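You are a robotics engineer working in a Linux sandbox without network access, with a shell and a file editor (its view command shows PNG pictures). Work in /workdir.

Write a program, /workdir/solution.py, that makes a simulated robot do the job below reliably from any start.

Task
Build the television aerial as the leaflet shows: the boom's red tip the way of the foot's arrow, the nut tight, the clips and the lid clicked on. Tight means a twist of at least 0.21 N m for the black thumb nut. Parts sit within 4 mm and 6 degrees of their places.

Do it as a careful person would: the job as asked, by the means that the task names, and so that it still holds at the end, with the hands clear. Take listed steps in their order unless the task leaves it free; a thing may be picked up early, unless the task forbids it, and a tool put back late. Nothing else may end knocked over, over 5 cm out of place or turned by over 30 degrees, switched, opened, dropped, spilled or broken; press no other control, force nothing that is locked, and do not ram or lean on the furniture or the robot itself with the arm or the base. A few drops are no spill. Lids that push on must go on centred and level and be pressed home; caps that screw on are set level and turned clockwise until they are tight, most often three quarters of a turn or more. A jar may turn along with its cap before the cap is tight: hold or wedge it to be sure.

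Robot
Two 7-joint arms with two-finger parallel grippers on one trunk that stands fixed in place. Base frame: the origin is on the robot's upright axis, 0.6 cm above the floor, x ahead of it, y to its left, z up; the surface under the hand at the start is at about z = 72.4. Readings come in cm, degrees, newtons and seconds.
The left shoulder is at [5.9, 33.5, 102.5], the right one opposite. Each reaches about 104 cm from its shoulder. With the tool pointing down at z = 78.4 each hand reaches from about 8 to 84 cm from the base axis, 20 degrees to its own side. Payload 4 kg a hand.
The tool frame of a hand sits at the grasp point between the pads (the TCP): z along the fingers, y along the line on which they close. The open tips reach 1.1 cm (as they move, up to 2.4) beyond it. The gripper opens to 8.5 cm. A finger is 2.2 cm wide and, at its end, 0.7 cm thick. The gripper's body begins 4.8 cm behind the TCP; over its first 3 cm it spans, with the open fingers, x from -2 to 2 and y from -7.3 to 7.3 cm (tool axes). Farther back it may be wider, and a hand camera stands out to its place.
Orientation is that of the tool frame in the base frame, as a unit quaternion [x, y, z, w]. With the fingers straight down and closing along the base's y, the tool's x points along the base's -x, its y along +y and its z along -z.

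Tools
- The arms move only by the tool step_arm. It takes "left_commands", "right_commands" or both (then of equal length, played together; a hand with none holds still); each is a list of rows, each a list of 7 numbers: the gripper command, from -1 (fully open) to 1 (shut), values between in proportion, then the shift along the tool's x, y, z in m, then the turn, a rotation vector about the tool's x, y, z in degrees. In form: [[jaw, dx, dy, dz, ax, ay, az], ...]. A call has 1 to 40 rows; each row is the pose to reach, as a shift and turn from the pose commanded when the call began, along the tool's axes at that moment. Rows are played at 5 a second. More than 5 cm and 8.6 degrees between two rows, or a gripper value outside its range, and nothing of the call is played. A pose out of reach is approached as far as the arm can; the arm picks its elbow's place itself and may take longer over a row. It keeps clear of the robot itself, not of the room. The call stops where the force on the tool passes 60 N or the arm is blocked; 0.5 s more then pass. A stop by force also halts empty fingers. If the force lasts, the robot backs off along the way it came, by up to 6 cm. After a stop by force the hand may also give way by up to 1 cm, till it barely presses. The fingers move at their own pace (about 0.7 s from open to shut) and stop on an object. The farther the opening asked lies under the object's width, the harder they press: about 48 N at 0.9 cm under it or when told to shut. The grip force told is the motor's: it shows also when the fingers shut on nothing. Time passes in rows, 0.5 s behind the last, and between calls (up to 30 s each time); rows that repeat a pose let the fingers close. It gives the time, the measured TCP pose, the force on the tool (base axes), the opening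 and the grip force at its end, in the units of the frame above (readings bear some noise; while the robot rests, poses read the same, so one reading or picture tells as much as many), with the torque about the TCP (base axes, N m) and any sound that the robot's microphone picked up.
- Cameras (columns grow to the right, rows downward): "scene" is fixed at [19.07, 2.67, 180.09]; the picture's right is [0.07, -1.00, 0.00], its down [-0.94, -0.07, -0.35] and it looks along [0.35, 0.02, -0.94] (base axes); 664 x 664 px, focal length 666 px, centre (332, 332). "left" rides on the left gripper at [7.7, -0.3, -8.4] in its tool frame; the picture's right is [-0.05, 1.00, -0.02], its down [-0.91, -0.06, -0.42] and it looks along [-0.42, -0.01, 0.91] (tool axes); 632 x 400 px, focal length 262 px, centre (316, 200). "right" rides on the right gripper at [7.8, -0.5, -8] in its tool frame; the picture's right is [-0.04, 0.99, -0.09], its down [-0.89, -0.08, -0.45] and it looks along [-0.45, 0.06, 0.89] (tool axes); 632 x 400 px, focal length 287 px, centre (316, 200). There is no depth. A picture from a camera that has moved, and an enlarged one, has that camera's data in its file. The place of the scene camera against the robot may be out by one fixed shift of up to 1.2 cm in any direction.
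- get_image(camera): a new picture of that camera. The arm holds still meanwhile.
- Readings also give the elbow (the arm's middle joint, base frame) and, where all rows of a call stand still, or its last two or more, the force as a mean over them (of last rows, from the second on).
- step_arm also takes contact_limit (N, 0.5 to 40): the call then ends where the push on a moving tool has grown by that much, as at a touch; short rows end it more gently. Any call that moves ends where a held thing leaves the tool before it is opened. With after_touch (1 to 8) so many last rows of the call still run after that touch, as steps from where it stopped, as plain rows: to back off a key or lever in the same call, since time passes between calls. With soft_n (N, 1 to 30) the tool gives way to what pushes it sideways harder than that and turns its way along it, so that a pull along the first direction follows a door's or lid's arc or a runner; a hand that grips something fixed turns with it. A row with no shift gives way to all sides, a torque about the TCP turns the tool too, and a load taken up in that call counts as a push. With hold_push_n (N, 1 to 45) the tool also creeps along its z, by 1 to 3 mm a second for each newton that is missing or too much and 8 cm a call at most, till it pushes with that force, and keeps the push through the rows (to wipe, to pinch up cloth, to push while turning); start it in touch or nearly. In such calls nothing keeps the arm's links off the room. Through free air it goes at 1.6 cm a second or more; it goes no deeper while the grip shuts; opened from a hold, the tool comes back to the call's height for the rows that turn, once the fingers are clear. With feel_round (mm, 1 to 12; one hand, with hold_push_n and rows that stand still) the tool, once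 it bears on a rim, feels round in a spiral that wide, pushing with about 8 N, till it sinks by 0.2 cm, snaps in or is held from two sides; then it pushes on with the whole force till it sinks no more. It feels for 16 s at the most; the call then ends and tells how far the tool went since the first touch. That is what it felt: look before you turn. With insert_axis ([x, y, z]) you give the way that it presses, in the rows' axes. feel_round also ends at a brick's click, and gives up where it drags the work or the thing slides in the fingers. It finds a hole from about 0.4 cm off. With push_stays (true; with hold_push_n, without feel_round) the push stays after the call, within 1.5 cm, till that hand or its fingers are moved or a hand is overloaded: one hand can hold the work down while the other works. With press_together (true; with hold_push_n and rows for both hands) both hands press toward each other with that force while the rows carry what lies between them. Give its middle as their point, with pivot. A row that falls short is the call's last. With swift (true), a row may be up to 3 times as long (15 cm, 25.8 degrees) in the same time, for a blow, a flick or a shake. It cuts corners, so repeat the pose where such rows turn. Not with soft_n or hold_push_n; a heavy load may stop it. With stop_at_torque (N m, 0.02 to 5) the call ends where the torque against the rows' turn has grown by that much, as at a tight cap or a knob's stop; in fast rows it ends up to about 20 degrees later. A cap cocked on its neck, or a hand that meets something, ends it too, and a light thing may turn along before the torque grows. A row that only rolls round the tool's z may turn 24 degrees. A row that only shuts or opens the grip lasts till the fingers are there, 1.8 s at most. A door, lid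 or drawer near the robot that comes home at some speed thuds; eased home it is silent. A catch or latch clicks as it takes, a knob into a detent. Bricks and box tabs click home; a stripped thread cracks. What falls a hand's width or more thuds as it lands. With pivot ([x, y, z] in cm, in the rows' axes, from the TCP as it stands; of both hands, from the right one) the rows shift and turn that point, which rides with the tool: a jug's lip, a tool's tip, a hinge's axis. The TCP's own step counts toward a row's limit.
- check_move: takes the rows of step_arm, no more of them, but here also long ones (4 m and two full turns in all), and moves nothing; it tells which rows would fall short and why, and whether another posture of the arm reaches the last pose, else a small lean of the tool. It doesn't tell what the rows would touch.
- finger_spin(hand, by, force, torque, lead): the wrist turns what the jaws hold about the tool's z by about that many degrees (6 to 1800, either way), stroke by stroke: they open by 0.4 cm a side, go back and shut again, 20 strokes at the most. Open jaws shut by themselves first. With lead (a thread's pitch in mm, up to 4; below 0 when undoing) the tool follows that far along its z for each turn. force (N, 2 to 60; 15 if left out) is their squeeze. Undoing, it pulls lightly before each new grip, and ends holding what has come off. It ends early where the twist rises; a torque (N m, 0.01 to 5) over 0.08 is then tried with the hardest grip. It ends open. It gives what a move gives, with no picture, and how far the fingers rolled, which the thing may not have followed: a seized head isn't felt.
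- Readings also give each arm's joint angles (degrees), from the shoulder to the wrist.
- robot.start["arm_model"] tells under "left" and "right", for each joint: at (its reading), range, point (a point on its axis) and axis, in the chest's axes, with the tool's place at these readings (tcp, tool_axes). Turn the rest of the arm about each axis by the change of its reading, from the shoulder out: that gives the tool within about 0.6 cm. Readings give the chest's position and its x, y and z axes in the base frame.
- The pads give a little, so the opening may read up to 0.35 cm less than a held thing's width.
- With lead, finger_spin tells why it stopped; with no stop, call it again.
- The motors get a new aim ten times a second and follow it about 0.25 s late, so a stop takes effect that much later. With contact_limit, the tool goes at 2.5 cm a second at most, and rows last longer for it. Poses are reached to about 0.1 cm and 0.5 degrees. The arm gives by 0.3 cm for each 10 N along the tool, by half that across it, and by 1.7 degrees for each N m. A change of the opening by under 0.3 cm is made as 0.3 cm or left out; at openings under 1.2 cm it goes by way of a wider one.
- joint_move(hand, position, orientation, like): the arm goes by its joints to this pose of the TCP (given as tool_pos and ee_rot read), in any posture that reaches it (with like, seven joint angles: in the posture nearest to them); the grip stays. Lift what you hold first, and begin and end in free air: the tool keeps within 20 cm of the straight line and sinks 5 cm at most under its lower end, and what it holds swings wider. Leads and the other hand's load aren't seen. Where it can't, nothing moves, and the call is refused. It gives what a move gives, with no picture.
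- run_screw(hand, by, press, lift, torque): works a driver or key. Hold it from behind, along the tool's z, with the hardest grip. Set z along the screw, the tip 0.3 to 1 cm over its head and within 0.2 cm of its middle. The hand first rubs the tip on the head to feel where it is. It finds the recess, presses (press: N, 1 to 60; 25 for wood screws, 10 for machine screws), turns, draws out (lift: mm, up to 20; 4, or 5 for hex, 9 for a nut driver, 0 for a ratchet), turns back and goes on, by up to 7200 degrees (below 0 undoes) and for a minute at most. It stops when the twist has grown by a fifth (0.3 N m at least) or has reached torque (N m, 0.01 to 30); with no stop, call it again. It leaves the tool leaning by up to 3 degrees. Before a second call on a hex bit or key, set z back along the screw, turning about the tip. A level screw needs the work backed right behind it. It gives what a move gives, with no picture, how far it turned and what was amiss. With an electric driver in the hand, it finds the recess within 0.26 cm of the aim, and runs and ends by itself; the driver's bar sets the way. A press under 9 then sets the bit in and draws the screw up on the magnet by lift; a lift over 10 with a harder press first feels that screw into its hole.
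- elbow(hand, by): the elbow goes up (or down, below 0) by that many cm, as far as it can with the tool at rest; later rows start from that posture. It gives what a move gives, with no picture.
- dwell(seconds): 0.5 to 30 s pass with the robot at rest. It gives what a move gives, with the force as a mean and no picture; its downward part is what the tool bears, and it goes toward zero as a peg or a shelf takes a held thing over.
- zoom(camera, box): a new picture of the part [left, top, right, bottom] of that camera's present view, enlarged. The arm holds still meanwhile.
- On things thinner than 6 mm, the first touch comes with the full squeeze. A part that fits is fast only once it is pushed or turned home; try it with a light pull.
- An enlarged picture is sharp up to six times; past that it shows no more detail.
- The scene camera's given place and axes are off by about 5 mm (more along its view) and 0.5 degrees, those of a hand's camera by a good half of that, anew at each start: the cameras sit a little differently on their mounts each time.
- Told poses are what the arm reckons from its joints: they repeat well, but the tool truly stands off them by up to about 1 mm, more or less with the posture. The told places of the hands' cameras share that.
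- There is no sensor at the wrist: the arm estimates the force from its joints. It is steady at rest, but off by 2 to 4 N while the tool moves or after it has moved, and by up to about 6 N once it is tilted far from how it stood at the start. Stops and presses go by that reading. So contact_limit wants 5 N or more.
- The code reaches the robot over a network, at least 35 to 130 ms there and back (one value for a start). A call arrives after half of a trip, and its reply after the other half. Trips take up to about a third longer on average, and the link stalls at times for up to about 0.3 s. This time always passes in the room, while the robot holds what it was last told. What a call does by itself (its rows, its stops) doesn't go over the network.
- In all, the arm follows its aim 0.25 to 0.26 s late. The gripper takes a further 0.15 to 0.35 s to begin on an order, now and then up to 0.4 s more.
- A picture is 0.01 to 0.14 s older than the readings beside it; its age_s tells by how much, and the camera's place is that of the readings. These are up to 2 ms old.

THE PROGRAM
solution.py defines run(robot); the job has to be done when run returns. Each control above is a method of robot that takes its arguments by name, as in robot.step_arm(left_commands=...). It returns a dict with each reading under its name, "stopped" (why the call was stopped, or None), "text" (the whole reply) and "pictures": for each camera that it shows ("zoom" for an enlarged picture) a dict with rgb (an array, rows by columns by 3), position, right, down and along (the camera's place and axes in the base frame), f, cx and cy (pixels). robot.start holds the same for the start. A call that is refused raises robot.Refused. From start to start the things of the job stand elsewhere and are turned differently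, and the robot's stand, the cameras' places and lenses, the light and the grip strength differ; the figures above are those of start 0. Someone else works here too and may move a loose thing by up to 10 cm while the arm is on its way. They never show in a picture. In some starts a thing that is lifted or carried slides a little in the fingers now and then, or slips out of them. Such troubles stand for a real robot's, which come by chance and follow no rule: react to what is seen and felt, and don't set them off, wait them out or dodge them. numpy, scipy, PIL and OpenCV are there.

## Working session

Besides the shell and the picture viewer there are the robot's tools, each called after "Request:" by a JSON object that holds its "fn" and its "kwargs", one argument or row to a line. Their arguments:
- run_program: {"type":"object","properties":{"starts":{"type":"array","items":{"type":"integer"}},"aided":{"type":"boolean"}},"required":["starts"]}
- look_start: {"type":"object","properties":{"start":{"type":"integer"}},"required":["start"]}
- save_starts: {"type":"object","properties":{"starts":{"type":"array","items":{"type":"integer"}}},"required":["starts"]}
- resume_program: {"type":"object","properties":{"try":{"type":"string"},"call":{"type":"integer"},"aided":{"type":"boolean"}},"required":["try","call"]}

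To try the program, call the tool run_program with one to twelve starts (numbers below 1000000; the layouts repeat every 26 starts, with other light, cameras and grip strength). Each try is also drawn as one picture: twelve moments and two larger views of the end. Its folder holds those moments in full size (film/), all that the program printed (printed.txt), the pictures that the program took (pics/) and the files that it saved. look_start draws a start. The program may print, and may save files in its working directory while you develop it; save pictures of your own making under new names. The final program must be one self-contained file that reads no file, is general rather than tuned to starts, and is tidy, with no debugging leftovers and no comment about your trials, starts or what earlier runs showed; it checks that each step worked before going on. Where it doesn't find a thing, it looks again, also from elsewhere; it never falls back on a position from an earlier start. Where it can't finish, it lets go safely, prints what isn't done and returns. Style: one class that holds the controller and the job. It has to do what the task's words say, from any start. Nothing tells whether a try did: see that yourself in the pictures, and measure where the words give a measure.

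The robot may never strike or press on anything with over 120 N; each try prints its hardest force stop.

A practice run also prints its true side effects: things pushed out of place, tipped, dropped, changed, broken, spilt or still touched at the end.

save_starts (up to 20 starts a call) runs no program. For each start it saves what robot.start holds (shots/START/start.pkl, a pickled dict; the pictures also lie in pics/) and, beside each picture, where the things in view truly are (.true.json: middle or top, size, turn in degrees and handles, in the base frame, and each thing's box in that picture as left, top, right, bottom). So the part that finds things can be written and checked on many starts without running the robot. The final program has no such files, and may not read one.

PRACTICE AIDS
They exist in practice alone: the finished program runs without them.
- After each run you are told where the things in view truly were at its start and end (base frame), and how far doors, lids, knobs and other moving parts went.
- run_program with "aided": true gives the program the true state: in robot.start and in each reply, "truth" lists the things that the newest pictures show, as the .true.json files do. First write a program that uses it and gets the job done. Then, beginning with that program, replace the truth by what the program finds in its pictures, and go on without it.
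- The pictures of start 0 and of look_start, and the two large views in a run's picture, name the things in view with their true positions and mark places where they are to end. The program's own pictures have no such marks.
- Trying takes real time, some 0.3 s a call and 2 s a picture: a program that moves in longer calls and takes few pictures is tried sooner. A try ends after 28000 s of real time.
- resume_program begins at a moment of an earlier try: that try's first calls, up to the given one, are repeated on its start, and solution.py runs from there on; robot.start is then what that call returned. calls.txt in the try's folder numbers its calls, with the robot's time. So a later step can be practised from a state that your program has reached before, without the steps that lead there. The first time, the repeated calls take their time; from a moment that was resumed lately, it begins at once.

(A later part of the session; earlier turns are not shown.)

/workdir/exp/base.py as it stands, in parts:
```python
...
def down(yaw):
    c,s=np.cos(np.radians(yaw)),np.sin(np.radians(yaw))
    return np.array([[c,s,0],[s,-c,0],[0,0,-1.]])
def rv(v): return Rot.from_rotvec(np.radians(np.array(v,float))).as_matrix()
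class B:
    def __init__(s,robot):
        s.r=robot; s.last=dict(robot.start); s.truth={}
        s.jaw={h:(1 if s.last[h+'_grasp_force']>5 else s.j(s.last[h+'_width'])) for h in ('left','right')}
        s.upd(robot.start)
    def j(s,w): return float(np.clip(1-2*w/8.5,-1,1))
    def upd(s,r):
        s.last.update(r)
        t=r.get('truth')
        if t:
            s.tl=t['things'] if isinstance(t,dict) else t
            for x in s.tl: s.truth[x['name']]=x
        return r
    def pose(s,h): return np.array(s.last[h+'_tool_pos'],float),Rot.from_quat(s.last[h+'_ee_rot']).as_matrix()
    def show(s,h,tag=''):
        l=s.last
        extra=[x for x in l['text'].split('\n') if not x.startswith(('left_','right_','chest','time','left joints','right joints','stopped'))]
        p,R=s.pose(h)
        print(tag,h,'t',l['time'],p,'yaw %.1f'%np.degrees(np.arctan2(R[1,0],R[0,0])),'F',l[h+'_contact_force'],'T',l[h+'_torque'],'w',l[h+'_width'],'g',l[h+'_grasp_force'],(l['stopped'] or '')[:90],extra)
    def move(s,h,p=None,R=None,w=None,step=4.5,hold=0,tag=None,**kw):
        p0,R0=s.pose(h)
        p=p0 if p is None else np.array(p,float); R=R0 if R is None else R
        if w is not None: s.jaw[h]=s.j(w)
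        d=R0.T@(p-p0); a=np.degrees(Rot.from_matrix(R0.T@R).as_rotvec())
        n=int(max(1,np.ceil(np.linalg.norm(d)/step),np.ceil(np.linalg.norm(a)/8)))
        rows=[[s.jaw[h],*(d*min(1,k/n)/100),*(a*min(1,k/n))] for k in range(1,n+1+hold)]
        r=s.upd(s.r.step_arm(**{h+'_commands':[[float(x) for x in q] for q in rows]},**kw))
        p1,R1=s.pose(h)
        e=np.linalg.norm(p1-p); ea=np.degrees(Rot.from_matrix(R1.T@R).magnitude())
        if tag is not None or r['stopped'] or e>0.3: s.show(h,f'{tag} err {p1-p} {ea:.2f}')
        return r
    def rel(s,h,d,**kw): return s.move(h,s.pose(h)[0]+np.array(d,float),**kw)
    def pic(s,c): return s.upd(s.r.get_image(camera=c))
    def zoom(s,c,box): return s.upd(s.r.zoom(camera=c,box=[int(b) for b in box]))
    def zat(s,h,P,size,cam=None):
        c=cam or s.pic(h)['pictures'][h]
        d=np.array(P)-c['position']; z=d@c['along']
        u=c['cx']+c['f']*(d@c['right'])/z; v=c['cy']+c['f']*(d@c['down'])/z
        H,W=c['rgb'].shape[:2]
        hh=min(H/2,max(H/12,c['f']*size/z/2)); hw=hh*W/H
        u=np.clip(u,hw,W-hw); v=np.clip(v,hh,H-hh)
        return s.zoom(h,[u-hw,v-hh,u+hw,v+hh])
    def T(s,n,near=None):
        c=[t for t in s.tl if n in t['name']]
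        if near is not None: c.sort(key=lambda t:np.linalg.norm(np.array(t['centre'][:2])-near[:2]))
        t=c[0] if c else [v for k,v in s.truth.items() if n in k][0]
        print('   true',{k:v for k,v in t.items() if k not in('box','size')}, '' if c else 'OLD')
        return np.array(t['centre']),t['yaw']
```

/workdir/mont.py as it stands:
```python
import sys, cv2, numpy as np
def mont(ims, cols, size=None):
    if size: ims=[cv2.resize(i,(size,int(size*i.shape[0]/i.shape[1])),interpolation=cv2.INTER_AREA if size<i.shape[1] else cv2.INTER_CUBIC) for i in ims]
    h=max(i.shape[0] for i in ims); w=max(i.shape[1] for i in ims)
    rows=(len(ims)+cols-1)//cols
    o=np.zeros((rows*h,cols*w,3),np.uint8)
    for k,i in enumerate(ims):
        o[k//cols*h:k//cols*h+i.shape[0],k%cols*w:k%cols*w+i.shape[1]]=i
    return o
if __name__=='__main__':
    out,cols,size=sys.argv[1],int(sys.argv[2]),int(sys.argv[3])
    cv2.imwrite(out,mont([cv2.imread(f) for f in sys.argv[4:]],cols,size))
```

```bash
cd /workdir; cat > exp/kin.py <<'E'
import numpy as np,pickle
from scipy.spatial.transform import Rotation as Rot
from scipy.optimize import least_squares
np.set_printoptions(precision=2,suppress=True,linewidth=160)
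d=pickle.load(open('shots/11/start.pkl','rb')); log=pickle.load(open('runs/006_start11/log.pkl','rb'))
def fk(m,q):
    R=np.eye(3); t=np.array(d['chest position'],float); P=[];A=[]
    for p,a,dq in zip(m['point'],m['axis'],np.radians(np.array(q)-m['at'])):
        p=np.array(p);a=np.array(a)
        P.append(R@p+t);A.append(R@a)
        Ri=Rot.from_rotvec(a*dq).as_matrix()
        t=t+R@(p-Ri@p); R=R@Ri
    tcp=R@m['tcp']+t; P=np.array(P);A=np.array(A)
    J=np.vstack([np.cross(A,tcp-P).T/100,A.T])
    return tcp,R@np.array(m['tool_axes']).T,P,J
for h in ('left','right'):
    m=d['arm_model'][h]; Q=[];N=[];E=[]
    for l in log:
        q=np.array(l[h+'_joint angles'])
        if Q and abs(q-Q[-1]).max()<2: continue
        p,R,P,J=fk(m,q); n=np.linalg.svd(J)[2][-1]; n*=np.sign(n[2]); Q.append(q);N.append(n);E.append(np.linalg.norm(p-l[h+'_tool_pos']))
    Q=np.array(Q);N=np.array(N); print(h,'fk err',max(E))
    mid=np.mean(m['range'],1); half=np.diff(m['range'])[:,0]/2
    print(((Q-mid)*N).sum(1)); print(((Q-mid)/half**2*175**2*N).sum(1)); print(((Q-m['at'])*N).sum(1))
    q0=np.linalg.lstsq(N,(Q*N).sum(1),rcond=1e-2)[0]; print(q0,((Q-q0)*N).sum(1))
    print('dq.n',((Q[1:]-Q[:-1])*(N[1:]+N[:-1])/2).sum(1))
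E
python3 exp/kin.py; python3 - <<'E'
import pickle
for s in range(13):
    d=pickle.load(open(f'/workdir/shots/{s}/start.pkl','rb')); print(s,d['right_elbow'],d['right_joint angles'],d['left_joint angles'])
E
```

```text
left fk err 0.10285023304729819
[   1.2     2.9    16.11   16.93 -142.57  -49.44  -45.83  -47.33  -53.71  -44.24  -49.4   -22.44  -57.19  -59.76  -69.82  -66.19  -58.87  -69.17  -76.66
  -51.9   -54.76]
[ -13.41    0.48   53.56   72.53 -157.28  -63.06  -59.19  -64.79  -79.72  -42.54  -61.42  -61.72  -71.02  -80.56 -114.37  -98.61  -76.85 -104.15 -126.36
  -55.85  -75.91]
[ -0.03   2.74   5.75  10.22 -48.68 -54.52 -58.81 -48.74 -51.26 -47.58 -58.87 -40.78 -65.88 -64.29 -56.02 -58.17 -70.79 -55.94 -56.04 -65.19 -71.25]
[-206.46  274.97   72.96   17.51   26.99  248.76  242.95] [ 25.46  34.81   1.92   5.27 -10.8   -5.49  -7.17 -23.47  -6.99  12.41 -17.25  18.02 -10.66 -11.48  19.73  -4.22  -8.34 -10.99  20.6  -10.96 -16.41]
dq.n [ -0.26  -0.71   0.14 -54.5   66.84   1.15  -0.2   -0.97   3.88  -0.69  10.54  -0.54  -0.8    0.8    0.07  -2.     2.33  -1.55   5.2   -8.04]
right fk err 0.25940662532672043
[-20.4  -22.16   0.34 -17.47 -17.64 -14.82 -19.39 -32.56 -20.24 -16.83 -13.95 -16.04 -19.8  -23.6  -23.43 -28.38 -19.17 -19.1  -30.77]
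[-37.2  -29.63  18.99 -23.56 -31.93 -19.53 -34.55 -29.9  -36.21 -28.84 -16.3  -26.79 -37.8  -47.21 -45.48 -27.18 -30.93 -41.46 -30.14]
[ 0.01  4.89  7.9   8.27 -4.55  4.37  0.24 13.92 -1.97 -0.48  7.48  2.94 -0.28  0.09  0.4   8.28 -0.53 -3.68  4.78]
[-33.8   40.38 -24.55   3.74  39.49  93.47 136.73] [-1.53 -0.97  0.29  2.72 -2.28  1.52 -0.25  1.96 -1.17 -0.69  2.49  1.21  0.24  1.1   1.19 -1.03 -1.66  1.11 -4.28]
dq.n [-0.06  3.8  -0.9   0.53  0.21  0.29 -1.22  0.5   0.41  0.66  0.39 -1.72  0.3  -0.04  1.78  0.06  0.18  1.21]
0 [21.9, -41.4, 140.51] [-25.4, 26.0, -53.5, 88.4, 21.3, 76.3, 149.6] [-10.9, 31.4, -48.8, 79.0, 23.5, 79.9, 142.3]
1 [21.8, -22.81, 140.09] [35.7, 25.7, 74.0, 89.1, -24.8, 83.8, -140.6] [15.9, 35.4, -23.8, 63.6, 13.6, 83.6, 142.7]
2 [20.63, -29.71, 141.79] [15.1, 21.2, -23.5, 75.7, 8.4, 84.7, 142.1] [-36.1, 20.7, -55.8, 92.0, 17.5, 76.6, 157.9]
3 [18.48, -36.71, 142.5] [-13.1, 18.8, -50.9, 85.1, 14.6, 83.0, 141.9] [-23.5, 41.0, -56.4, 77.8, 33.9, 78.6, 147.4]
4 [21.0, -33.61, 141.8] [0.4, 21.5, -40.5, 81.3, 13.9, 82.3, 139.2] [-11.3, 27.2, -41.2, 83.7, 18.1, 75.8, 148.7]
5 [25.89, -38.39, 139.19] [-13.2, 29.9, -46.2, 85.1, 22.0, 74.3, 144.9] [-7.1, 28.6, -40.6, 78.3, 18.4, 79.8, 146.7]
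6 [20.02, -37.9, 141.89] [-16.5, 21.1, -39.0, 84.4, 13.3, 79.2, 157.0] [1.1, 30.1, -34.5, 73.1, 16.7, 81.7, 145.7]
7 [20.21, -42.2, 140.99] [-30.3, 24.3, -55.0, 91.1, 20.4, 75.4, 152.4] [0.2, 18.8, -36.5, 83.2, 11.2, 81.6, 143.1]
8 [29.2, -32.39, 137.61] [3.2, 34.0, -34.6, 77.1, 19.2, 74.6, 141.8] [-22.0, 24.9, -34.7, 88.2, 14.6, 71.6, 165.1]
9 [26.61, -17.4, 135.69] [39.4, 37.1, 74.7, 90.6, -36.2, 80.2, -141.3] [26.8, 29.4, -15.8, 79.7, 8.0, 72.1, 136.8]
10 [20.39, -33.6, 141.99] [0.5, 20.5, -38.7, 82.6, 12.7, 81.4, 140.8] [-15.4, 18.0, -29.3, 93.7, 9.2, 70.8, 164.2]
11 [20.31, -41.09, 141.2] [-26.7, 23.6, -55.1, 80.9, 19.3, 85.4, 152.3] [3.9, 32.1, -34.2, 71.3, 17.6, 81.6, 143.6]
12 [19.5, -48.71, 139.1] [-46.4, 30.3, -81.5, 86.7, 30.0, 88.5, 145.3] [26.3, 28.1, -15.8, 78.6, 7.7, 74.3, 137.6]
```

```bash
cd /workdir; python3 - <<'E'
s=open('exp/base.py').read()
a=s.index('    def move('); e=s.index('        r=s.upd(s.r.step_arm')
s=s[:a]+'''    def az(s,h,p): return np.degrees(np.arctan2(p[1]-(33 if h=='left' else -33),p[0]-6))
    def move(s,h,p=None,R=None,w=None,step=4.5,hold=0,tag=None,turn=7.5,**kw):
        p0,R0=s.pose(h)
        p=p0 if p is None else np.array(p,float); R=R0 if R is None else R
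        if w is not None: s.jaw[h]=s.j(w)
        t0,y0=split(R0); t1,y1=split(R)
        ref=s.az(h,p0)+s.last[h+'_joint angles'][6]*(-1 if h=='left' else 1)
        y0=ref+wrap(y0-ref); y1=y0+wrap(y1-y0) if abs(wrap(y1-y0))<3 else s.az(h,p)+wrap(y1-s.az(h,p))
        n=int(max(1,np.ceil(np.linalg.norm(p-p0)/step),np.ceil((abs(y1-y0)+np.linalg.norm(t1-t0))/turn)))
        rows=[]
        for k in range(1,n+1+hold):
            u=min(1,k/n)
            rows.append([s.jaw[h],*(R0.T@(p-p0)*u/100),*np.degrees(Rot.from_matrix(R0.T@rv(t0+(t1-t0)*u)@down(y0+(y1-y0)*u)).as_rotvec()).round(5)])
'''+s[e:]
s=s.replace('class B:','''def wrap(a): return (a+180)%360-180
def split(R):
    c=np.cross([0,0,-1.],R[:,2]); n=np.linalg.norm(c)
    t=c/max(n,1e-9)*np.degrees(np.arctan2(n,-R[2,2])); x=rv(-t)@R[:,0]
    return t,np.degrees(np.arctan2(x[1],x[0]))
class B:''')
s+='''    def J(s,h): print('   ',h,s.last[h+'_joint angles'],s.last[h+'_elbow'])
'''
open('exp/base.py','w').write(s)
E
P=runs/009_start11/pics; ls $P/*zoom.png; python3 mont.py tmp/a.png 3 0 $P/*zoom.png; python3 - <<'E'
import cv2,json,glob,numpy as np
# top view of the boom at the height of its top face
acc=np.zeros((120,1800,3),np.uint8)
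for f in sorted(glob.glob('/workdir/runs/009_start11/pics/*zoom.png')):
    c=json.load(open(f[:-3]+'json')); im=cv2.imread(f)
    Y,X=np.meshgrid(-0.7+(np.arange(1800)-900)/40,37.9+(np.arange(120)-60)/40)
    d=np.stack([X,Y,0*X+80.35],-1)-c['position']; z=d@c['along']
    u=c['cx']+c['f']*(d@c['right'])/z-.5; v=c['cy']+c['f']*(d@c['down'])/z-.5
    o=cv2.remap(im,u.astype('f4'),v.astype('f4'),1); m=(u>1)&(u<630); acc[m]=o[m]
cv2.imwrite('/workdir/tmp/a.png',np.vstack([cv2.imread('/workdir/tmp/a.png')[:,:1800],acc]))
g=acc[45:70,:,1].mean(0); dark=g<130; e=np.flatnonzero(np.diff(dark)); print(((e+.5-900)/40).round(2))
E
```

```text
runs/009_start11/pics/110_zoom.png
runs/009_start11/pics/115_zoom.png
runs/009_start11/pics/116_zoom.png
runs/009_start11/pics/117_zoom.png
[ 2.56  4.21  4.84  9.04  9.51 13.69 14.21 18.36 18.94 20.46]
```

View /workdir/tmp/a.png

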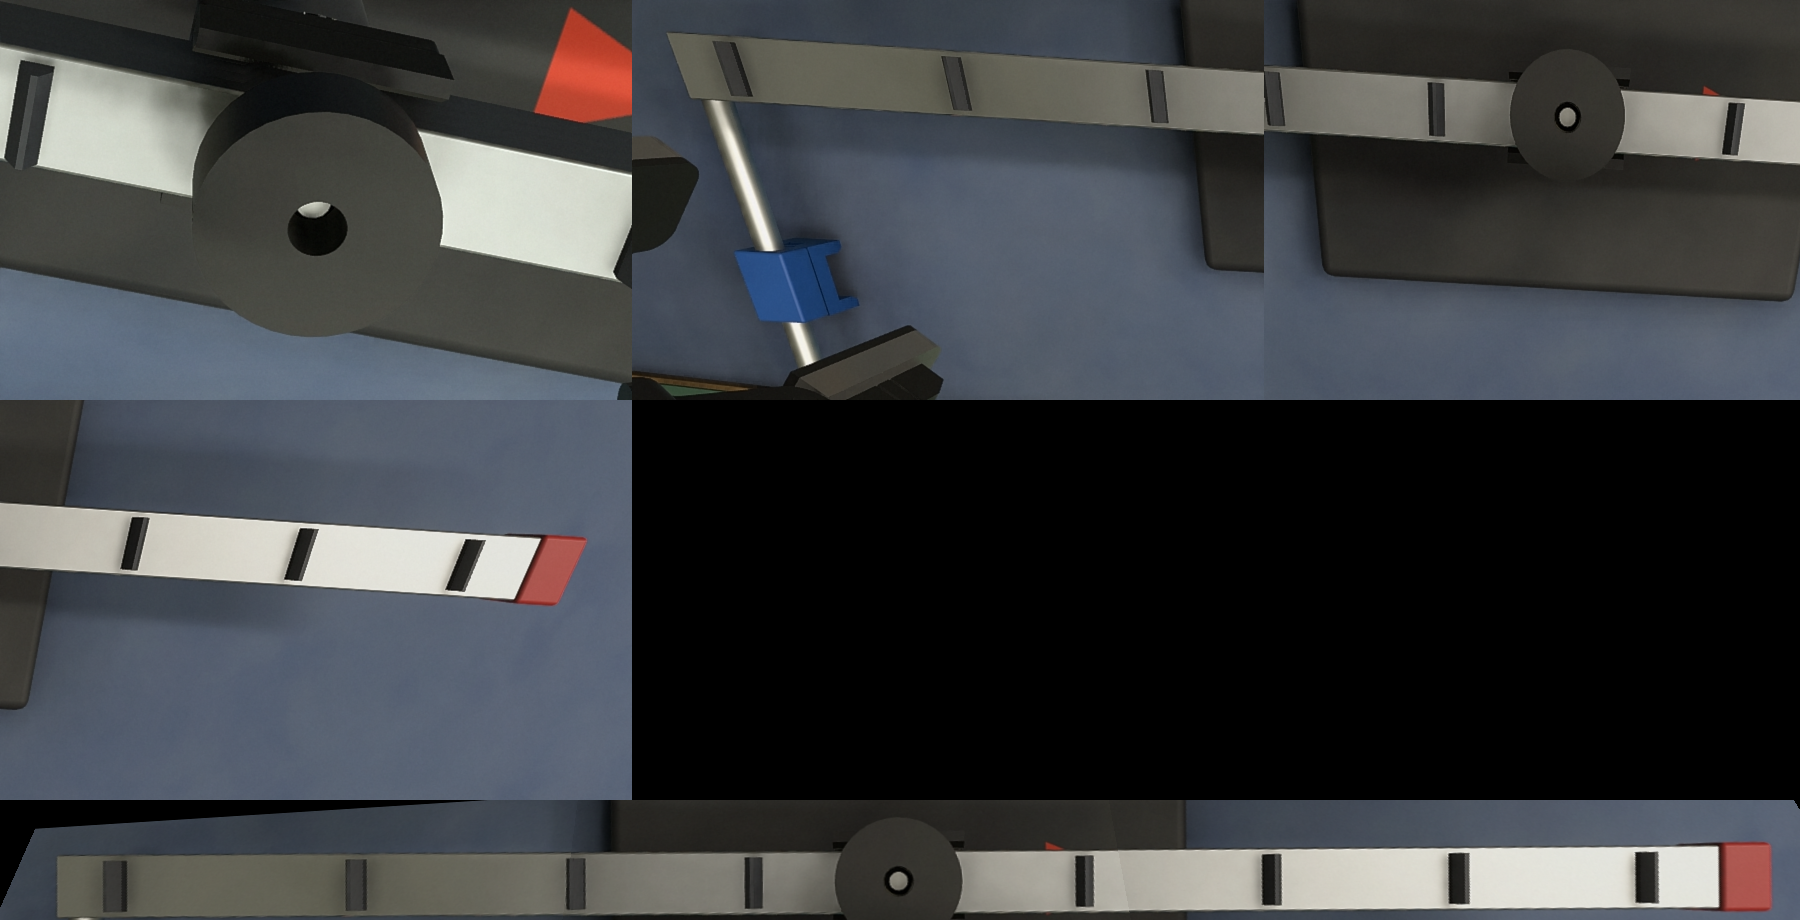

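```bash
cd /workdir; cat exp/base.py - > solution.py <<'E'
def run(robot):
    b=B(robot)
    b.move('right',[45,-25,92],down(0),w=4.5); b.J('right')
    b.move('left',[37.9,15,90],down(90),w=3.5); b.J('left')
    b.move('left',[37.9,15,81],down(90),w=3.5,step=2)
    b.move('left',w=0,tag='hold')
    b.move('right',[37.9,-0.7,90],down(0))
    b.move('right',[37.9,-0.7,83.4],down(0),step=2)
    for k in range(10):
        b.move('right',w=0)
        r=b.move('right',R=down(-40),stop_at_torque=0.25,hold=3,tag='turn',turn=3)
        b.move('right',w=4)
        if r['stopped']: break
        b.move('right',R=down(0))
    b.pic('right'); b.T('thumb nut')
    b.rel('right',[0,0,7])
    b.move('left',w=3.5); b.rel('left',[0,0,8]); b.move('left',[42,26,92],down(-30))
    b.move('right',[44.9,-25,88],down(0),w=3)
    b.move('right',[44.9,-25,77.2],down(0),step=2)
    b.move('right',w=0)
    b.rel('right',[0,0,11])
    b.move('right',[37.9,-0.7-7.7*1.058,87],down(0)); b.move('right',[37.9,-0.7-7.7*1.058,86],down(0),tag='over'); b.pic('right'); b.T('blue',np.array([38,-8])); b.T('aerial foot')
    b.rel('right',[0,0,-3],step=.1,contact_limit=5,tag='touch');b.zat('right',[37.9,-8.8,81],5); b.T('blue',np.array([38,-8]))
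    for k in range(8):
        r=b.upd(robot.step_arm(right_commands=[[1,0,0,.001,0,0,0]]*2)); b.show('right','push')
        if 'click' in r['text'] or r['right_contact_force'][2]>38: break
    print({k:v for k,v in r.items() if not k.startswith(('left','right','text','truth'))})
    b.zat('right',[37.9,-8.8,81],5); b.T('blue',np.array([38,-8]))
E
```

```text
(no output)
```

Request:
{"fn": "resume_program", "kwargs": {
  "try": "008_start11",
  "call": 88,
  "aided": true
}}

```text
start 11: the program ran to its end; ended at 356 s after 34 calls; force stops 0; side effects: ae long is still touched; picture: runs/010_start11/film.png
truly, at the start (base frame, cm): aerial foot middle [73.1, 18.0, 77.9], turned 163.0 degrees; aerial boom middle [56.1, 5.2, 74.6], turned 86.0 degrees; green balun board middle [63.4, 31.5, 74.4], turned 31.0 degrees; black thumb nut middle [68.9, -32.8, 74.5], turned 132.0 degrees; long reflector rod middle [77.8, 40.3, 75.2], turned -82.0 degrees; folded dipole loop middle [70.6, 34.2, 75.3], turned -85.0 degrees; grey dipole lid middle [61.9, 1.6, 74.3], turned -42.0 degrees; blue director rod middle [56.7, -25.5, 75.2], turned -105.0 degrees; blue director rod middle [71.9, -32.5, 75.2], turned -93.0 degrees; yellow director rod middle [77.8, -18.6, 74.4], turned -99.0 degrees; yellow director rod middle [56.5, -34.0, 74.4], turned 115.0 degrees; orange director rod middle [59.4, -21.6, 75.2], turned -107.0 degrees; orange director rod middle [74.9, -24.7, 75.2], turned -113.0 degrees; green work board middle [67.3, 4.8, 73.2], turned -94.0 degrees
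truly, at the end (base frame, cm): aerial foot middle [37.8, -0.7, 77.1], turned 90.0 degrees; aerial boom middle [37.8, -0.4, 79.7], turned 90.0 degrees; green balun board middle [63.4, 31.5, 74.4], turned 31.0 degrees; black thumb nut middle [37.8, -0.7, 81.2], turned -76.0 degrees; long reflector rod middle [77.8, 40.3, 75.2], turned -82.0 degrees; folded dipole loop middle [70.6, 34.2, 75.3], turned -85.0 degrees; grey dipole lid middle [62.3, 2.3, 74.3], turned -37.0 degrees; blue director rod middle [56.7, -25.6, 75.2], turned -108.0 degrees; blue director rod middle [37.8, -8.7, 80.9], turned -90.0 degrees; yellow director rod middle [77.8, -18.6, 74.4], turned -100.0 degrees; yellow director rod middle [56.5, -34.0, 74.4], turned 117.0 degrees; orange director rod middle [59.4, -21.6, 75.2], turned -107.0 degrees; orange director rod middle [74.9, -24.7, 75.2], turned -113.0 degrees; green work board middle [67.3, 4.8, 73.2], turned -94.0 degrees; red valve middle [67.4, 53.1, 76.9], turned -114.0 degrees; tall glass valve middle [73.3, 52.7, 78.5], turned -124.0 degrees
.95] yaw 89.8 F [-1.4, 0.4, 0.5] T [-0.03, -0.1, 0.19] w 1.6 g 43.8  ['stops so far: 1']
turn err [-0.01  0.03 -0.01] 16.93 right t 323.8 [37.78 -0.64 83.32] yaw -23.1 F [-0.2, 1.5, 3.6] T [-0.51, -0.15, 0.07] w 2.91 g 43.8 stopped in row 9 (right hand): the torque grew by the amount asked; the commanded pose is  ['stops so far: 1']
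   true {'name': 'black thumb nut', 'centre': [37.8, -0.7, 81.2], 'yaw': -76.0, 'tilt': 0, 'foot_top_z': [80.3, 82.2]} 
over err [-0.04  0.08  0.  ] 0.34 right t 342.1 [37.86 -8.77 86.  ] yaw 0.3 F [-1.8, -1.1, 0.5] T [0.21, -0.32, 0.12] w 1.66 g 43.6  ['stops so far: 1']
   true {'name': 'blue director rod', 'centre': [37.8, -8.7, 83.2], 'yaw': -90.0, 'tilt': 1, 'foot_top_z': [81.5, 84.8]} 
   true {'name': 'aerial foot', 'centre': [37.8, -0.7, 77.1], 'yaw': 90.0, 'tilt': 0, 'foot_top_z': [72.8, 81.4]} 
touch err [-0.03 -0.01  0.74] 0.00 right t 347.7 [37.83 -8.78 83.74] yaw 0.3 F [1.0, -0.6, 3.5] T [0.18, 0.11, 0.12] w 1.66 g 43.7 stopped in row 25 (right hand): the force on the tool changed by as much as was asked; the ['stops so far: 1']
   true {'name': 'blue director rod', 'centre': [37.8, -8.8, 80.9], 'yaw': -90.0, 'tilt': 1, 'foot_top_z': [79.2, 82.6]} 
push right t 348.8 [37.83 -8.78 83.73] yaw 0.3 F [0.7, -0.7, 5.8] T [0.16, 0.1, 0.12] w 1.66 g 43.3  ['stops so far: 1']
push right t 349.8 [37.83 -8.77 83.73] yaw 0.3 F [0.3, -1.0, 8.1] T [0.14, 0.12, 0.12] w 1.66 g 44.1  ['stops so far: 1']
push right t 350.7 [37.83 -8.76 83.72] yaw 0.3 F [-0.2, -1.5, 10.6] T [0.14, 0.14, 0.12] w 1.66 g 44.0  ['stops so far: 1']
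push right t 351.7 [37.83 -8.76 83.72] yaw 0.3 F [-0.6, -2.1, 12.7] T [0.15, 0.14, 0.13] w 1.66 g 44.3  ['stops so far: 1']
push right t 352.6 [37.83 -8.76 83.71] yaw 0.3 F [-1.0, -2.4, 15.0] T [0.13, 0.16, 0.12] w 1.66 g 43.9  ['stops so far: 1']
push right t 353.6 [37.83 -8.75 83.71] yaw 0.3 F [-1.6, -2.7, 17.3] T [0.1, 0.16, 0.12] w 1.66 g 43.6  ['stops so far: 1']
push right t 354.6 [37.83 -8.75 83.71] yaw 0.3 F [-1.9, -3.2, 19.3] T [0.12, 0.2, 0.13] w 1.66 g 43.6  ['stops so far: 1']
push right t 355.5 [37.84 -8.75 83.7 ] yaw 0.3 F [-2.5, -3.5, 21.6] T [0.09, 0.19, 0.12] w 1.66 g 43.9  ['stops so far: 1']
{'stopped': None, 'time': 355.5, 'chest position': [-0.03, -0.01, 102.47], 'chest axes': [[1.0, 0.0, 0.0003], [0.0, 1.0, 0.0], [-0.0003, 0.0, 1.0]], 'stops so far': 1, 'pictures': {}}
   true {'name': 'blue director rod', 'centre': [37.8, -8.7, 80.9], 'yaw': -90.0, 'tilt': 1, 'foot_top_z': [79.2, 82.6]}
```

```bash
cd /workdir; tail -1 runs/010_start11/calls.txt; head -4 runs/010_start11/printed.txt | cut -c1-300
```

```text
122 355.6 s zoom
    right [29.8, 21.4, 24.8, 107.1, -11.1, 54.1, 0.3] [19.79, -25.79, 141.61]
    left [33.8, 18.7, 5.8, 113.9, -2.3, 47.6, -116.9] [17.62, 25.89, 142.29]
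hold err [ 0.02 -0.02  0.01] 0.16 left t 314.7 [37.83 14.92 80.95] yaw 89.8 F [-1.4, 0.4, 0.5] T [-0.03, -0.1, 0.19] w 1.6 g 43.8  ['stops so far: 1']
turn err [-0.01  0.03 -0.01] 16.93 right t 323.8 [37.78 -0.64 83.32] yaw -23.1 F [-0.2, 1.5, 3.6] T [-0.51, -0.15, 0.07] w 2.91 g 43.8 stopped in row 9 (right hand): the torque grew by the amount asked; the commanded pose is  ['stops so far: 1']
```

```bash
cd /workdir; cat exp/base.py - > solution.py <<'E'
def run(robot):
    b=B(robot)
    b.move('left',[38,10,92],rv([-50,0,0])@down(-90),w=8.5)
    b.move('left',[41,2,86],rv([-55,0,0])@down(-90),w=8.5); b.zat('left',[37.8,-8.7,80.9],5)
    for k in range(8):
        r=b.upd(robot.step_arm(right_commands=[[1,0,0,.001,0,0,0]]*2)); b.show('right','push')
        if 'click' in r['text'] or r['right_contact_force'][2]>38: break
    print({k:v for k,v in r.items() if not k.startswith(('left','right','text','truth'))})
    b.zat('left',[37.8,-8.7,80.9],5); b.T('blue',np.array([38,-8]))
    r=b.upd(robot.step_arm(right_commands=[[1,0,0,-.001*(k+10),0,0,0]]*2)); b.show('right','relax')
    for k in range(3):
        r=b.upd(robot.step_arm(right_commands=[[1,0,0,-.001,0,0,0]]*2)); b.show('right','pull')
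E
```

```text
(no output)
```

Request:
{"fn": "resume_program", "kwargs": {
  "try": "010_start11",
  "call": 122,
  "aided": true
}}

```text
start 11: the program ran to its end; ended at 372 s after 18 calls; force stops 0; side effects: ae long is still touched; picture: runs/011_start11/film.png
truly, at the start (base frame, cm): aerial foot middle [73.1, 18.0, 77.9], turned 163.0 degrees; aerial boom middle [56.1, 5.2, 74.6], turned 86.0 degrees; green balun board middle [63.4, 31.5, 74.4], turned 31.0 degrees; black thumb nut middle [68.9, -32.8, 74.5], turned 132.0 degrees; long reflector rod middle [77.8, 40.3, 75.2], turned -82.0 degrees; folded dipole loop middle [70.6, 34.2, 75.3], turned -85.0 degrees; grey dipole lid middle [61.9, 1.6, 74.3], turned -42.0 degrees; blue director rod middle [56.7, -25.5, 75.2], turned -105.0 degrees; blue director rod middle [71.9, -32.5, 75.2], turned -93.0 degrees; yellow director rod middle [77.8, -18.6, 74.4], turned -99.0 degrees; yellow director rod middle [56.5, -34.0, 74.4], turned 115.0 degrees; orange director rod middle [59.4, -21.6, 75.2], turned -107.0 degrees; orange director rod middle [74.9, -24.7, 75.2], turned -113.0 degrees; green work board middle [67.3, 4.8, 73.2], turned -94.0 degrees
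truly, at the end (base frame, cm): aerial foot middle [37.8, -0.7, 77.2], turned 90.0 degrees; aerial boom middle [37.8, -0.4, 79.8], turned 90.0 degrees; green balun board middle [63.4, 31.5, 74.4], turned 31.0 degrees; black thumb nut middle [37.8, -0.7, 81.3], turned -76.0 degrees; long reflector rod middle [77.8, 40.3, 75.2], turned -82.0 degrees; folded dipole loop middle [70.6, 34.2, 75.3], turned -85.0 degrees; grey dipole lid middle [62.3, 2.3, 74.3], turned -37.0 degrees; blue director rod middle [56.7, -25.6, 75.2], turned -108.0 degrees; blue director rod middle [37.8, -8.8, 81.0], turned -90.0 degrees; yellow director rod middle [77.8, -18.6, 74.4], turned -100.0 degrees; yellow director rod middle [56.5, -34.0, 74.4], turned 117.0 degrees; orange director rod middle [59.4, -21.6, 75.2], turned -107.0 degrees; orange director rod middle [74.9, -24.7, 75.2], turned -113.0 degrees; green work board middle [67.3, 4.8, 73.2], turned -94.0 degrees
push right t 361.4 [37.83 -8.75 83.7 ] yaw 0.3 F [-2.8, -3.9, 24.0] T [0.08, 0.19, 0.12] w 1.66 g 43.9  ['stops so far: 1']
push right t 362.4 [37.84 -8.75 83.69] yaw 0.3 F [-3.3, -4.5, 26.2] T [0.11, 0.19, 0.12] w 1.66 g 44.0  ['stops so far: 1']
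push right t 363.4 [37.83 -8.81 83.63] yaw 0.3 F [-6.0, -4.3, 26.5] T [-0.13, -0.21, 0.11] w 1.66 g 43.9  ['heard: snap', 'stops so far: 1']
push right t 364.6 [37.82 -8.8  83.63] yaw 0.3 F [-5.4, -3.5, 27.3] T [-0.22, -0.1, 0.09] w 1.66 g 43.9  ['stops so far: 1']
push right t 365.5 [37.82 -8.8  83.63] yaw 0.3 F [-6.0, -3.8, 29.4] T [-0.23, -0.09, 0.1] w 1.66 g 43.9  ['stops so far: 1']
push right t 366.5 [37.82 -8.8  83.63] yaw 0.3 F [-6.0, -4.0, 31.1] T [-0.25, 0.0, 0.11] w 1.66 g 44.1  ['stops so far: 1']
push right t 367.4 [37.83 -8.8  83.63] yaw 0.3 F [-6.3, -4.3, 32.8] T [-0.25, 0.02, 0.11] w 1.66 g 44.0  ['stops so far: 1']
push right t 368.4 [37.83 -8.8  83.63] yaw 0.3 F [-6.6, -4.7, 35.2] T [-0.27, 0.05, 0.12] w 1.66 g 44.0  ['stops so far: 1']
{'stopped': None, 'time': 368.4, 'chest position': [-0.07, -0.01, 102.48], 'chest axes': [[1.0, 0.0, 0.0006], [0.0, 1.0, 0.0], [-0.0006, 0.0, 1.0]], 'stops so far': 1, 'pictures': {}}
   true {'name': 'blue director rod', 'centre': [37.8, -8.8, 80.8], 'yaw': -90.0, 'tilt': 0, 'foot_top_z': [79.2, 82.4]} 
relax right t 369.5 [37.84 -8.8  83.64] yaw 0.3 F [-0.4, 1.4, -2.9] T [-0.06, -0.35, 0.16] w 1.66 g 44.0  ['stops so far: 1']
pull right t 370.5 [37.83 -8.8  83.64] yaw 0.3 F [-0.3, 1.6, -7.2] T [-0.05, -0.34, 0.15] w 1.66 g 44.0  ['stops so far: 1']
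pull right t 371.4 [37.84 -8.8  83.67] yaw 0.5 F [0.5, 0.6, -8.0] T [0.01, -0.13, 0.19] w 1.66 g 44.3  ['stops so far: 1']
pull right t 372.4 [37.83 -8.77 83.77] yaw 0.3 F [1.1, 0.7, -9.3] T [-0.34, -0.2, 0.12] w 1.66 g 43.8  ['stops so far: 1']
```

```bash
cd /workdir; P=runs/011_start11/pics;  python3 mont.py tmp/a.png 3 0 $P/*zoom.png
```

```text
(no output)
```

View /workdir/tmp/a.png

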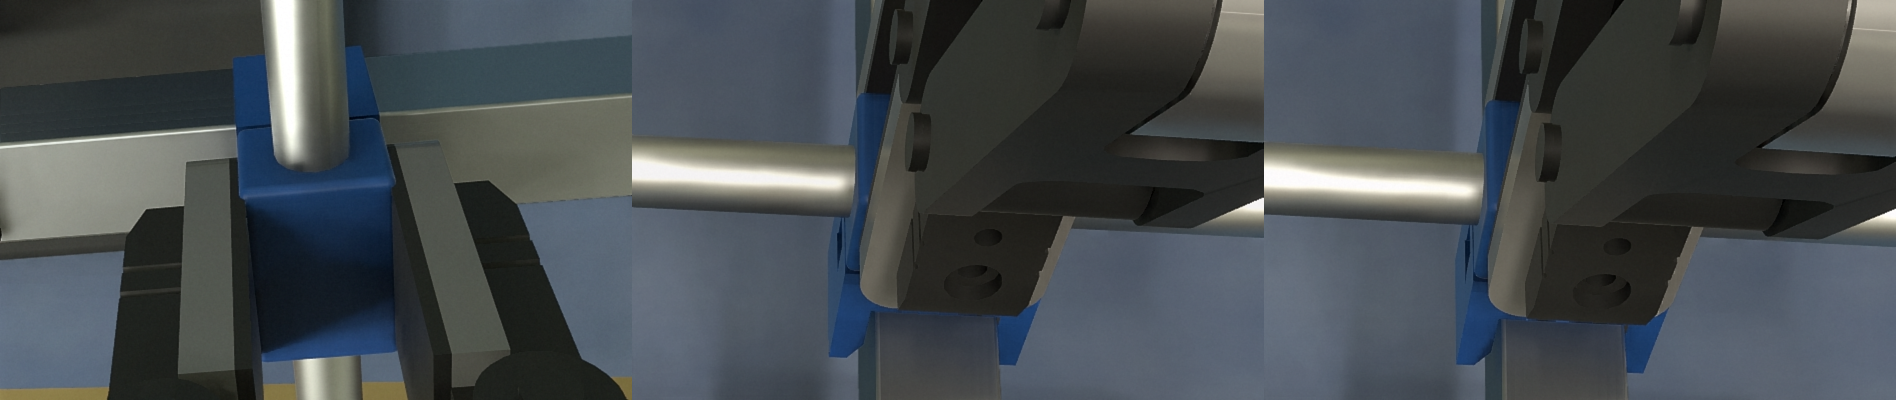

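```bash
cd /workdir; cat exp/base.py - > solution.py <<'E'
def run(robot):
    b=B(robot); N=np.array([38,-8])
    def T(): b.pic('right'); b.T('blue',N)
    b.rel('right',[0,0,2.2]); 
    for dy,dx in ((.2,0),(.35,0),(0,.2),(0,.32)):
        b.move('right',[37.83,-8.8,85.8],down(0),step=1)
        b.move('right',[37.83+dx,-8.8+dy,85.5],down(0))
        b.rel('right',[0,0,-2.5],step=.15,contact_limit=6,tag=f'touch {dx} {dy}'); T(); b.T('aerial foot')
        b.rel('right',[0,0,2],step=1)
    f,_=b.T('aerial foot')
    b.move('right',[f[0]+.03,f[1]-8.1+.12,85.5],down(0))
    b.rel('right',[0,0,-2.5],step=.15,contact_limit=6,tag='touch'); T()
    b.move('right',w=2.6); b.rel('right',[0,0,3],step=1); T()
    b.move('right',w=0)
    b.rel('right',[0,0,-2.5],step=.15,contact_limit=6,tag='touch')
    b.rel('right',[0,0,-1.6],step=.1,tag='press'); T()
    b.rel('right',[0,0,6]); b.move('right',w=4.5)
    b.move('left',[37.8,15,90],down(90),w=3.5)
    b.move('left',[f[0],15,81],down(90),w=3.5,step=2)
    b.move('left',w=0)
    b.move('right',[f[0],f[1],90],down(90))
    b.move('right',[f[0],f[1],83.4],down(90),step=2)
    b.move('right',w=0)
    out=[]
    for a in [-2]*8+[2]*8+[3]*25:
        r=b.upd(robot.step_arm(right_commands=[[1,0,0,0,0,0,a]]))
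        out.append((round(float(split(b.pose('right')[1])[1]),1),r['right_torque'][2],r.get('heard') or ''))
        if r.get('heard'): break
    print(out); b.pic('right'); b.T('thumb nut')
E
```

```text
(no output)
```

Request:
{"fn": "resume_program", "kwargs": {
  "try": "010_start11",
  "call": 122,
  "aided": true
}}

```text
start 11: the program ran to its end; ended at 444 s after 81 calls; force stops 0; side effects: ae boom is still touched; ae nut is still touched; picture: runs/012_start11/film.png
truly, at the start (base frame, cm): aerial foot middle [73.1, 18.0, 77.9], turned 163.0 degrees; aerial boom middle [56.1, 5.2, 74.6], turned 86.0 degrees; green balun board middle [63.4, 31.5, 74.4], turned 31.0 degrees; black thumb nut middle [68.9, -32.8, 74.5], turned 132.0 degrees; long reflector rod middle [77.8, 40.3, 75.2], turned -82.0 degrees; folded dipole loop middle [70.6, 34.2, 75.3], turned -85.0 degrees; grey dipole lid middle [61.9, 1.6, 74.3], turned -42.0 degrees; blue director rod middle [56.7, -25.5, 75.2], turned -105.0 degrees; blue director rod middle [71.9, -32.5, 75.2], turned -93.0 degrees; yellow director rod middle [77.8, -18.6, 74.4], turned -99.0 degrees; yellow director rod middle [56.5, -34.0, 74.4], turned 115.0 degrees; orange director rod middle [59.4, -21.6, 75.2], turned -107.0 degrees; orange director rod middle [74.9, -24.7, 75.2], turned -113.0 degrees; green work board middle [67.3, 4.8, 73.2], turned -94.0 degrees
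truly, at the end (base frame, cm): aerial foot middle [37.6, -0.5, 77.1], turned 89.0 degrees; aerial boom middle [37.6, -0.3, 79.7], turned 89.0 degrees; green balun board middle [63.4, 31.5, 74.4], turned 31.0 degrees; black thumb nut middle [37.6, -0.5, 81.2], turned -137.0 degrees; long reflector rod middle [77.8, 40.3, 75.2], turned -82.0 degrees; folded dipole loop middle [70.6, 34.2, 75.3], turned -85.0 degrees; grey dipole lid middle [62.3, 2.3, 74.3], turned -37.0 degrees; blue director rod middle [56.7, -25.6, 75.2], turned -108.0 degrees; blue director rod middle [37.4, -8.7, 80.8], turned -91.0 degrees; yellow director rod middle [77.8, -18.6, 74.4], turned -100.0 degrees; yellow director rod middle [56.5, -34.0, 74.4], turned 117.0 degrees; orange director rod middle [59.4, -21.6, 75.2], turned -107.0 degrees; orange director rod middle [74.9, -24.7, 75.2], turned -113.0 degrees; green work board middle [67.3, 4.8, 73.2], turned -94.0 degrees
3.8 stopped in row 15 (right hand): the force on the tool changed by as much as was asked; the ['stops so far: 1']
   true {'name': 'blue director rod', 'centre': [38.1, -8.7, 80.9], 'yaw': -90.0, 'tilt': 1, 'foot_top_z': [79.2, 82.6]} 
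   true {'name': 'aerial foot', 'centre': [37.9, -0.6, 77.1], 'yaw': 91.0, 'tilt': 0, 'foot_top_z': [72.8, 81.4]} 
   true {'name': 'aerial foot', 'centre': [37.9, -0.6, 77.1], 'yaw': 91.0, 'tilt': 0, 'foot_top_z': [72.8, 81.4]} 
touch err [-0.04 -0.02  0.74] 0.11 right t 385.3 [37.91 -8.57 83.76] yaw 0.2 F [-0.7, -0.6, 2.8] T [0.02, 0.0, 0.14] w 1.66 g 44.3 stopped in row 15 (right hand): the force on the tool changed by as much as was asked; the ['stops so far: 1']
   true {'name': 'blue director rod', 'centre': [37.8, -8.6, 80.9], 'yaw': -90.0, 'tilt': 1, 'foot_top_z': [79.2, 82.6]} 
   true {'name': 'blue director rod', 'centre': [37.9, -8.6, 80.9], 'yaw': -90.0, 'tilt': 0, 'foot_top_z': [79.3, 82.5]} 
touch err [0.   0.03 0.66] 0.11 right t 393.1 [37.94 -8.5  84.88] yaw 0.1 F [-0.6, -0.9, 3.2] T [0.14, -0.13, 0.15] w 0.0 g 33.8 stopped in row 15 (right hand): the force on the tool changed by as much as was asked; the ['stops so far: 1']
press err [0.01 0.01 1.44] 0.16 right t 396.9 [37.95 -8.49 84.72] yaw 0.1 F [-6.3, -5.2, 35.8] T [-0.21, 0.23, 0.14] w 0.0 g 34.0  ['heard: snap', 'stops so far: 1']
   true {'name': 'blue director rod', 'centre': [37.9, -8.6, 80.8], 'yaw': -90.0, 'tilt': 1, 'foot_top_z': [79.2, 82.4]} 
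None err [-0.05 -0.08 -1.45] 0.11 right t 397.9 [37.9  -8.57 89.27] yaw 0.1 F [0.8, 0.1, 0.7] T [0.02, 0.19, -0.14] w 0.0 g 35.4  ['stops so far: 1']
[(91.8, 0.05, ''), (94.0, -0.1, ''), (95.9, 0.08, ''), (98.0, 0.17, ''), (100.2, 0.09, ''), (102.0, 0.21, ''), (104.0, 0.07, ''), (106.3, 0.03, ''), (104.2, 0.02, ''), (102.3, 0.18, ''), (100.1, 0.13, ''), (98.1, -0.06, ''), (96.1, -0.06, ''), (94.5, -0.11, ''), (92.3, 0.12, ''), (90.3, 0.25, ''), (87.5, 0.17, ''), (84.4, 0.28, ''), (81.6, 0.43, ''), (78.8, 0.06, ''), (75.8, 0.14, ''), (72.8, 0.55, ''), (69.8, 0.47, ''), (66.8, 0.73, ''), (64.2, 0.55, ''), (61.1, 0.57, ''), (58.3, 0.64, ''), (55.2, 0.84, ''), (52.5, 0.57, ''), (49.5, 0.41, ''), (46.7, 0.56, ''), (43.7, 0.73, ''), (41.0, 0.78, ''), (37.8, 1.09, ''), (35.2, 1.12, ''), (31.9, 0.9, ''), (29.0, 1.15, ''), (26.0, 1.11, ''), (23.2, 1.19, ''), (20.0, 0.99, ''), (16.7, 0.76, '')]
   true {'name': 'black thumb nut', 'centre': [37.6, -0.5, 81.2], 'yaw': -137.0, 'tilt': 0, 'foot_top_z': [80.3, 82.2]}
```

```bash
cd /workdir; head -14 runs/012_start11/printed.txt | cut -c1-150
```

```text
None err [ 0.04 -0.01 -0.74] 0.11 right t 356.5 [37.87 -8.77 85.18] yaw 0.3 F [-0.2, 0.5, 1.1] T [-0.01, -0.09, 0.03] w 1.66 g 44.2  ['stops so far: 1
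touch 0 0.2 err [-0.04 -0.07  0.69] 0.00 right t 361.5 [37.79 -8.57 83.75] yaw -0.2 F [0.3, 0.2, 2.8] T [0.06, -0.05, 0.02] w 1.66 g 44.0 stopped in r
   true {'name': 'blue director rod', 'centre': [37.7, -8.5, 80.9], 'yaw': -90.0, 'tilt': 1, 'foot_top_z': [79.2, 82.6]} 
   true {'name': 'aerial foot', 'centre': [37.7, -0.5, 77.1], 'yaw': 90.0, 'tilt': 0, 'foot_top_z': [72.8, 81.4]} 
touch 0 0.35 err [-0.03 -0.06  0.75] 0.00 right t 367.5 [37.85 -8.49 83.76] yaw -0.2 F [0.9, 1.2, 1.6] T [-0.18, 0.12, 0.16] w 1.66 g 43.3 stopped in 
   true {'name': 'blue director rod', 'centre': [37.8, -8.5, 80.9], 'yaw': -90.0, 'tilt': 1, 'foot_top_z': [79.2, 82.6]} 
   true {'name': 'aerial foot', 'centre': [37.8, -0.4, 77.1], 'yaw': 90.0, 'tilt': 0, 'foot_top_z': [72.8, 81.4]} 
touch 0.2 0 err [0.02 0.05 0.79] 0.11 right t 373.9 [38.05 -8.72 83.75] yaw 0.3 F [-1.1, -1.4, 3.3] T [0.29, -0.04, 0.12] w 1.66 g 43.5 stopped in row
   true {'name': 'blue director rod', 'centre': [38.0, -8.7, 80.9], 'yaw': -90.0, 'tilt': 1, 'foot_top_z': [79.2, 82.6]} 
   true {'name': 'aerial foot', 'centre': [37.8, -0.6, 77.1], 'yaw': 90.0, 'tilt': 0, 'foot_top_z': [72.8, 81.4]} 
touch 0.32 0 err [-0.01  0.04  0.78] 0.11 right t 380.0 [38.15 -8.75 83.76] yaw 0.1 F [1.4, 1.3, 2.1] T [-0.18, 0.25, 0.05] w 1.66 g 43.8 stopped in r
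   true {'name': 'blue director rod', 'centre': [38.1, -8.7, 80.9], 'yaw': -90.0, 'tilt': 1, 'foot_top_z': [79.2, 82.6]} 
   true {'name': 'aerial foot', 'centre': [37.9, -0.6, 77.1], 'yaw': 91.0, 'tilt': 0, 'foot_top_z': [72.8, 81.4]} 
   true {'name': 'aerial foot', 'centre': [37.9, -0.6, 77.1], 'yaw': 91.0, 'tilt': 0, 'foot_top_z': [72.8, 81.4]} 
```

```bash
cd /workdir; cat >> exp/base.py <<'E'
    def home(s,h):
        like=[0,10,0,115,0,55,0] if h=='left' else [15,10,20,115,-5,55,0]
        s.upd(s.r.joint_move(hand=h,position=[33,36 if h=='left' else -33,103],orientation=[1,0,0,0],like=like))
    def big(s,h):
        t=[[s.zoom(h,[316*i,200*j,316*i+316,200*j+200])['pictures']['zoom'] for i in (0,1)] for j in (0,1)]
        c=dict(t[0][0]); c['rgb']=np.vstack([np.hstack([x['rgb'] for x in r]) for r in t]); return s.keep(h,c)
    def keep(s,h,c,tag=''):
        c=dict(c); c.update(hand=h,pose=s.pose(h),width=s.last[h+'_width'],tag=tag,truth=s.tl,state={k:v for k,v in s.last.items() if k.startswith(('left_','right_'))})
        s.__dict__.setdefault('kept',[]).append(c); return c
E
cat exp/base.py - > solution.py <<'E'
def run(robot):
    b=B(robot); t0=time.time()
    b.home('left'); b.home('right'); b.J('left'); b.J('right')
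    lean=rv([0,-13,0])
    for h,P in (('right',[(36,-15),(60,-30),(60,-8)]),('left',[(36,20),(60,36),(60,14)])):
        for x,y in P:
            b.move(h,[x,y,104],lean@down(0)); b.big(h)['tag']='survey'
        f=np.array(b.truth['aerial foot']['centre'])
        if h=='left':
          for n in ('dipole loop','balun','lid'):
            c=np.array([v for k,v in b.truth.items() if n in k][0]['centre'])
            if c[1]<0 or c[0]>72: continue
            for yaw,l in ((0,[0,-10,0]),(-110,[15,-10,0])):
                b.move(h,c+[-1,-1,9],rv(l)@down(yaw),w=6); b.keep(h,b.zat(h,c,7.5)['pictures']['zoom'],n)
        sg=1 if h=='left' else -1
        b.move(h,[50,10*sg,100],down(0)); b.move(h,[40,10*sg,86],down(-90*sg))
        for w in (8.5,5,2):
            b.move(h,w=w); c=b.big(h); c['tag']='fingers'
        b.move(h,[36,20*sg,100],down(0),w=8.5); b.J(h)
        b.home(h)
    pickle.dump(dict(pics=b.kept,start={k:v for k,v in robot.start.items()}),open('data.pkl','wb'))
    print(time.time()-t0)
E
```

```text
(no output)
```

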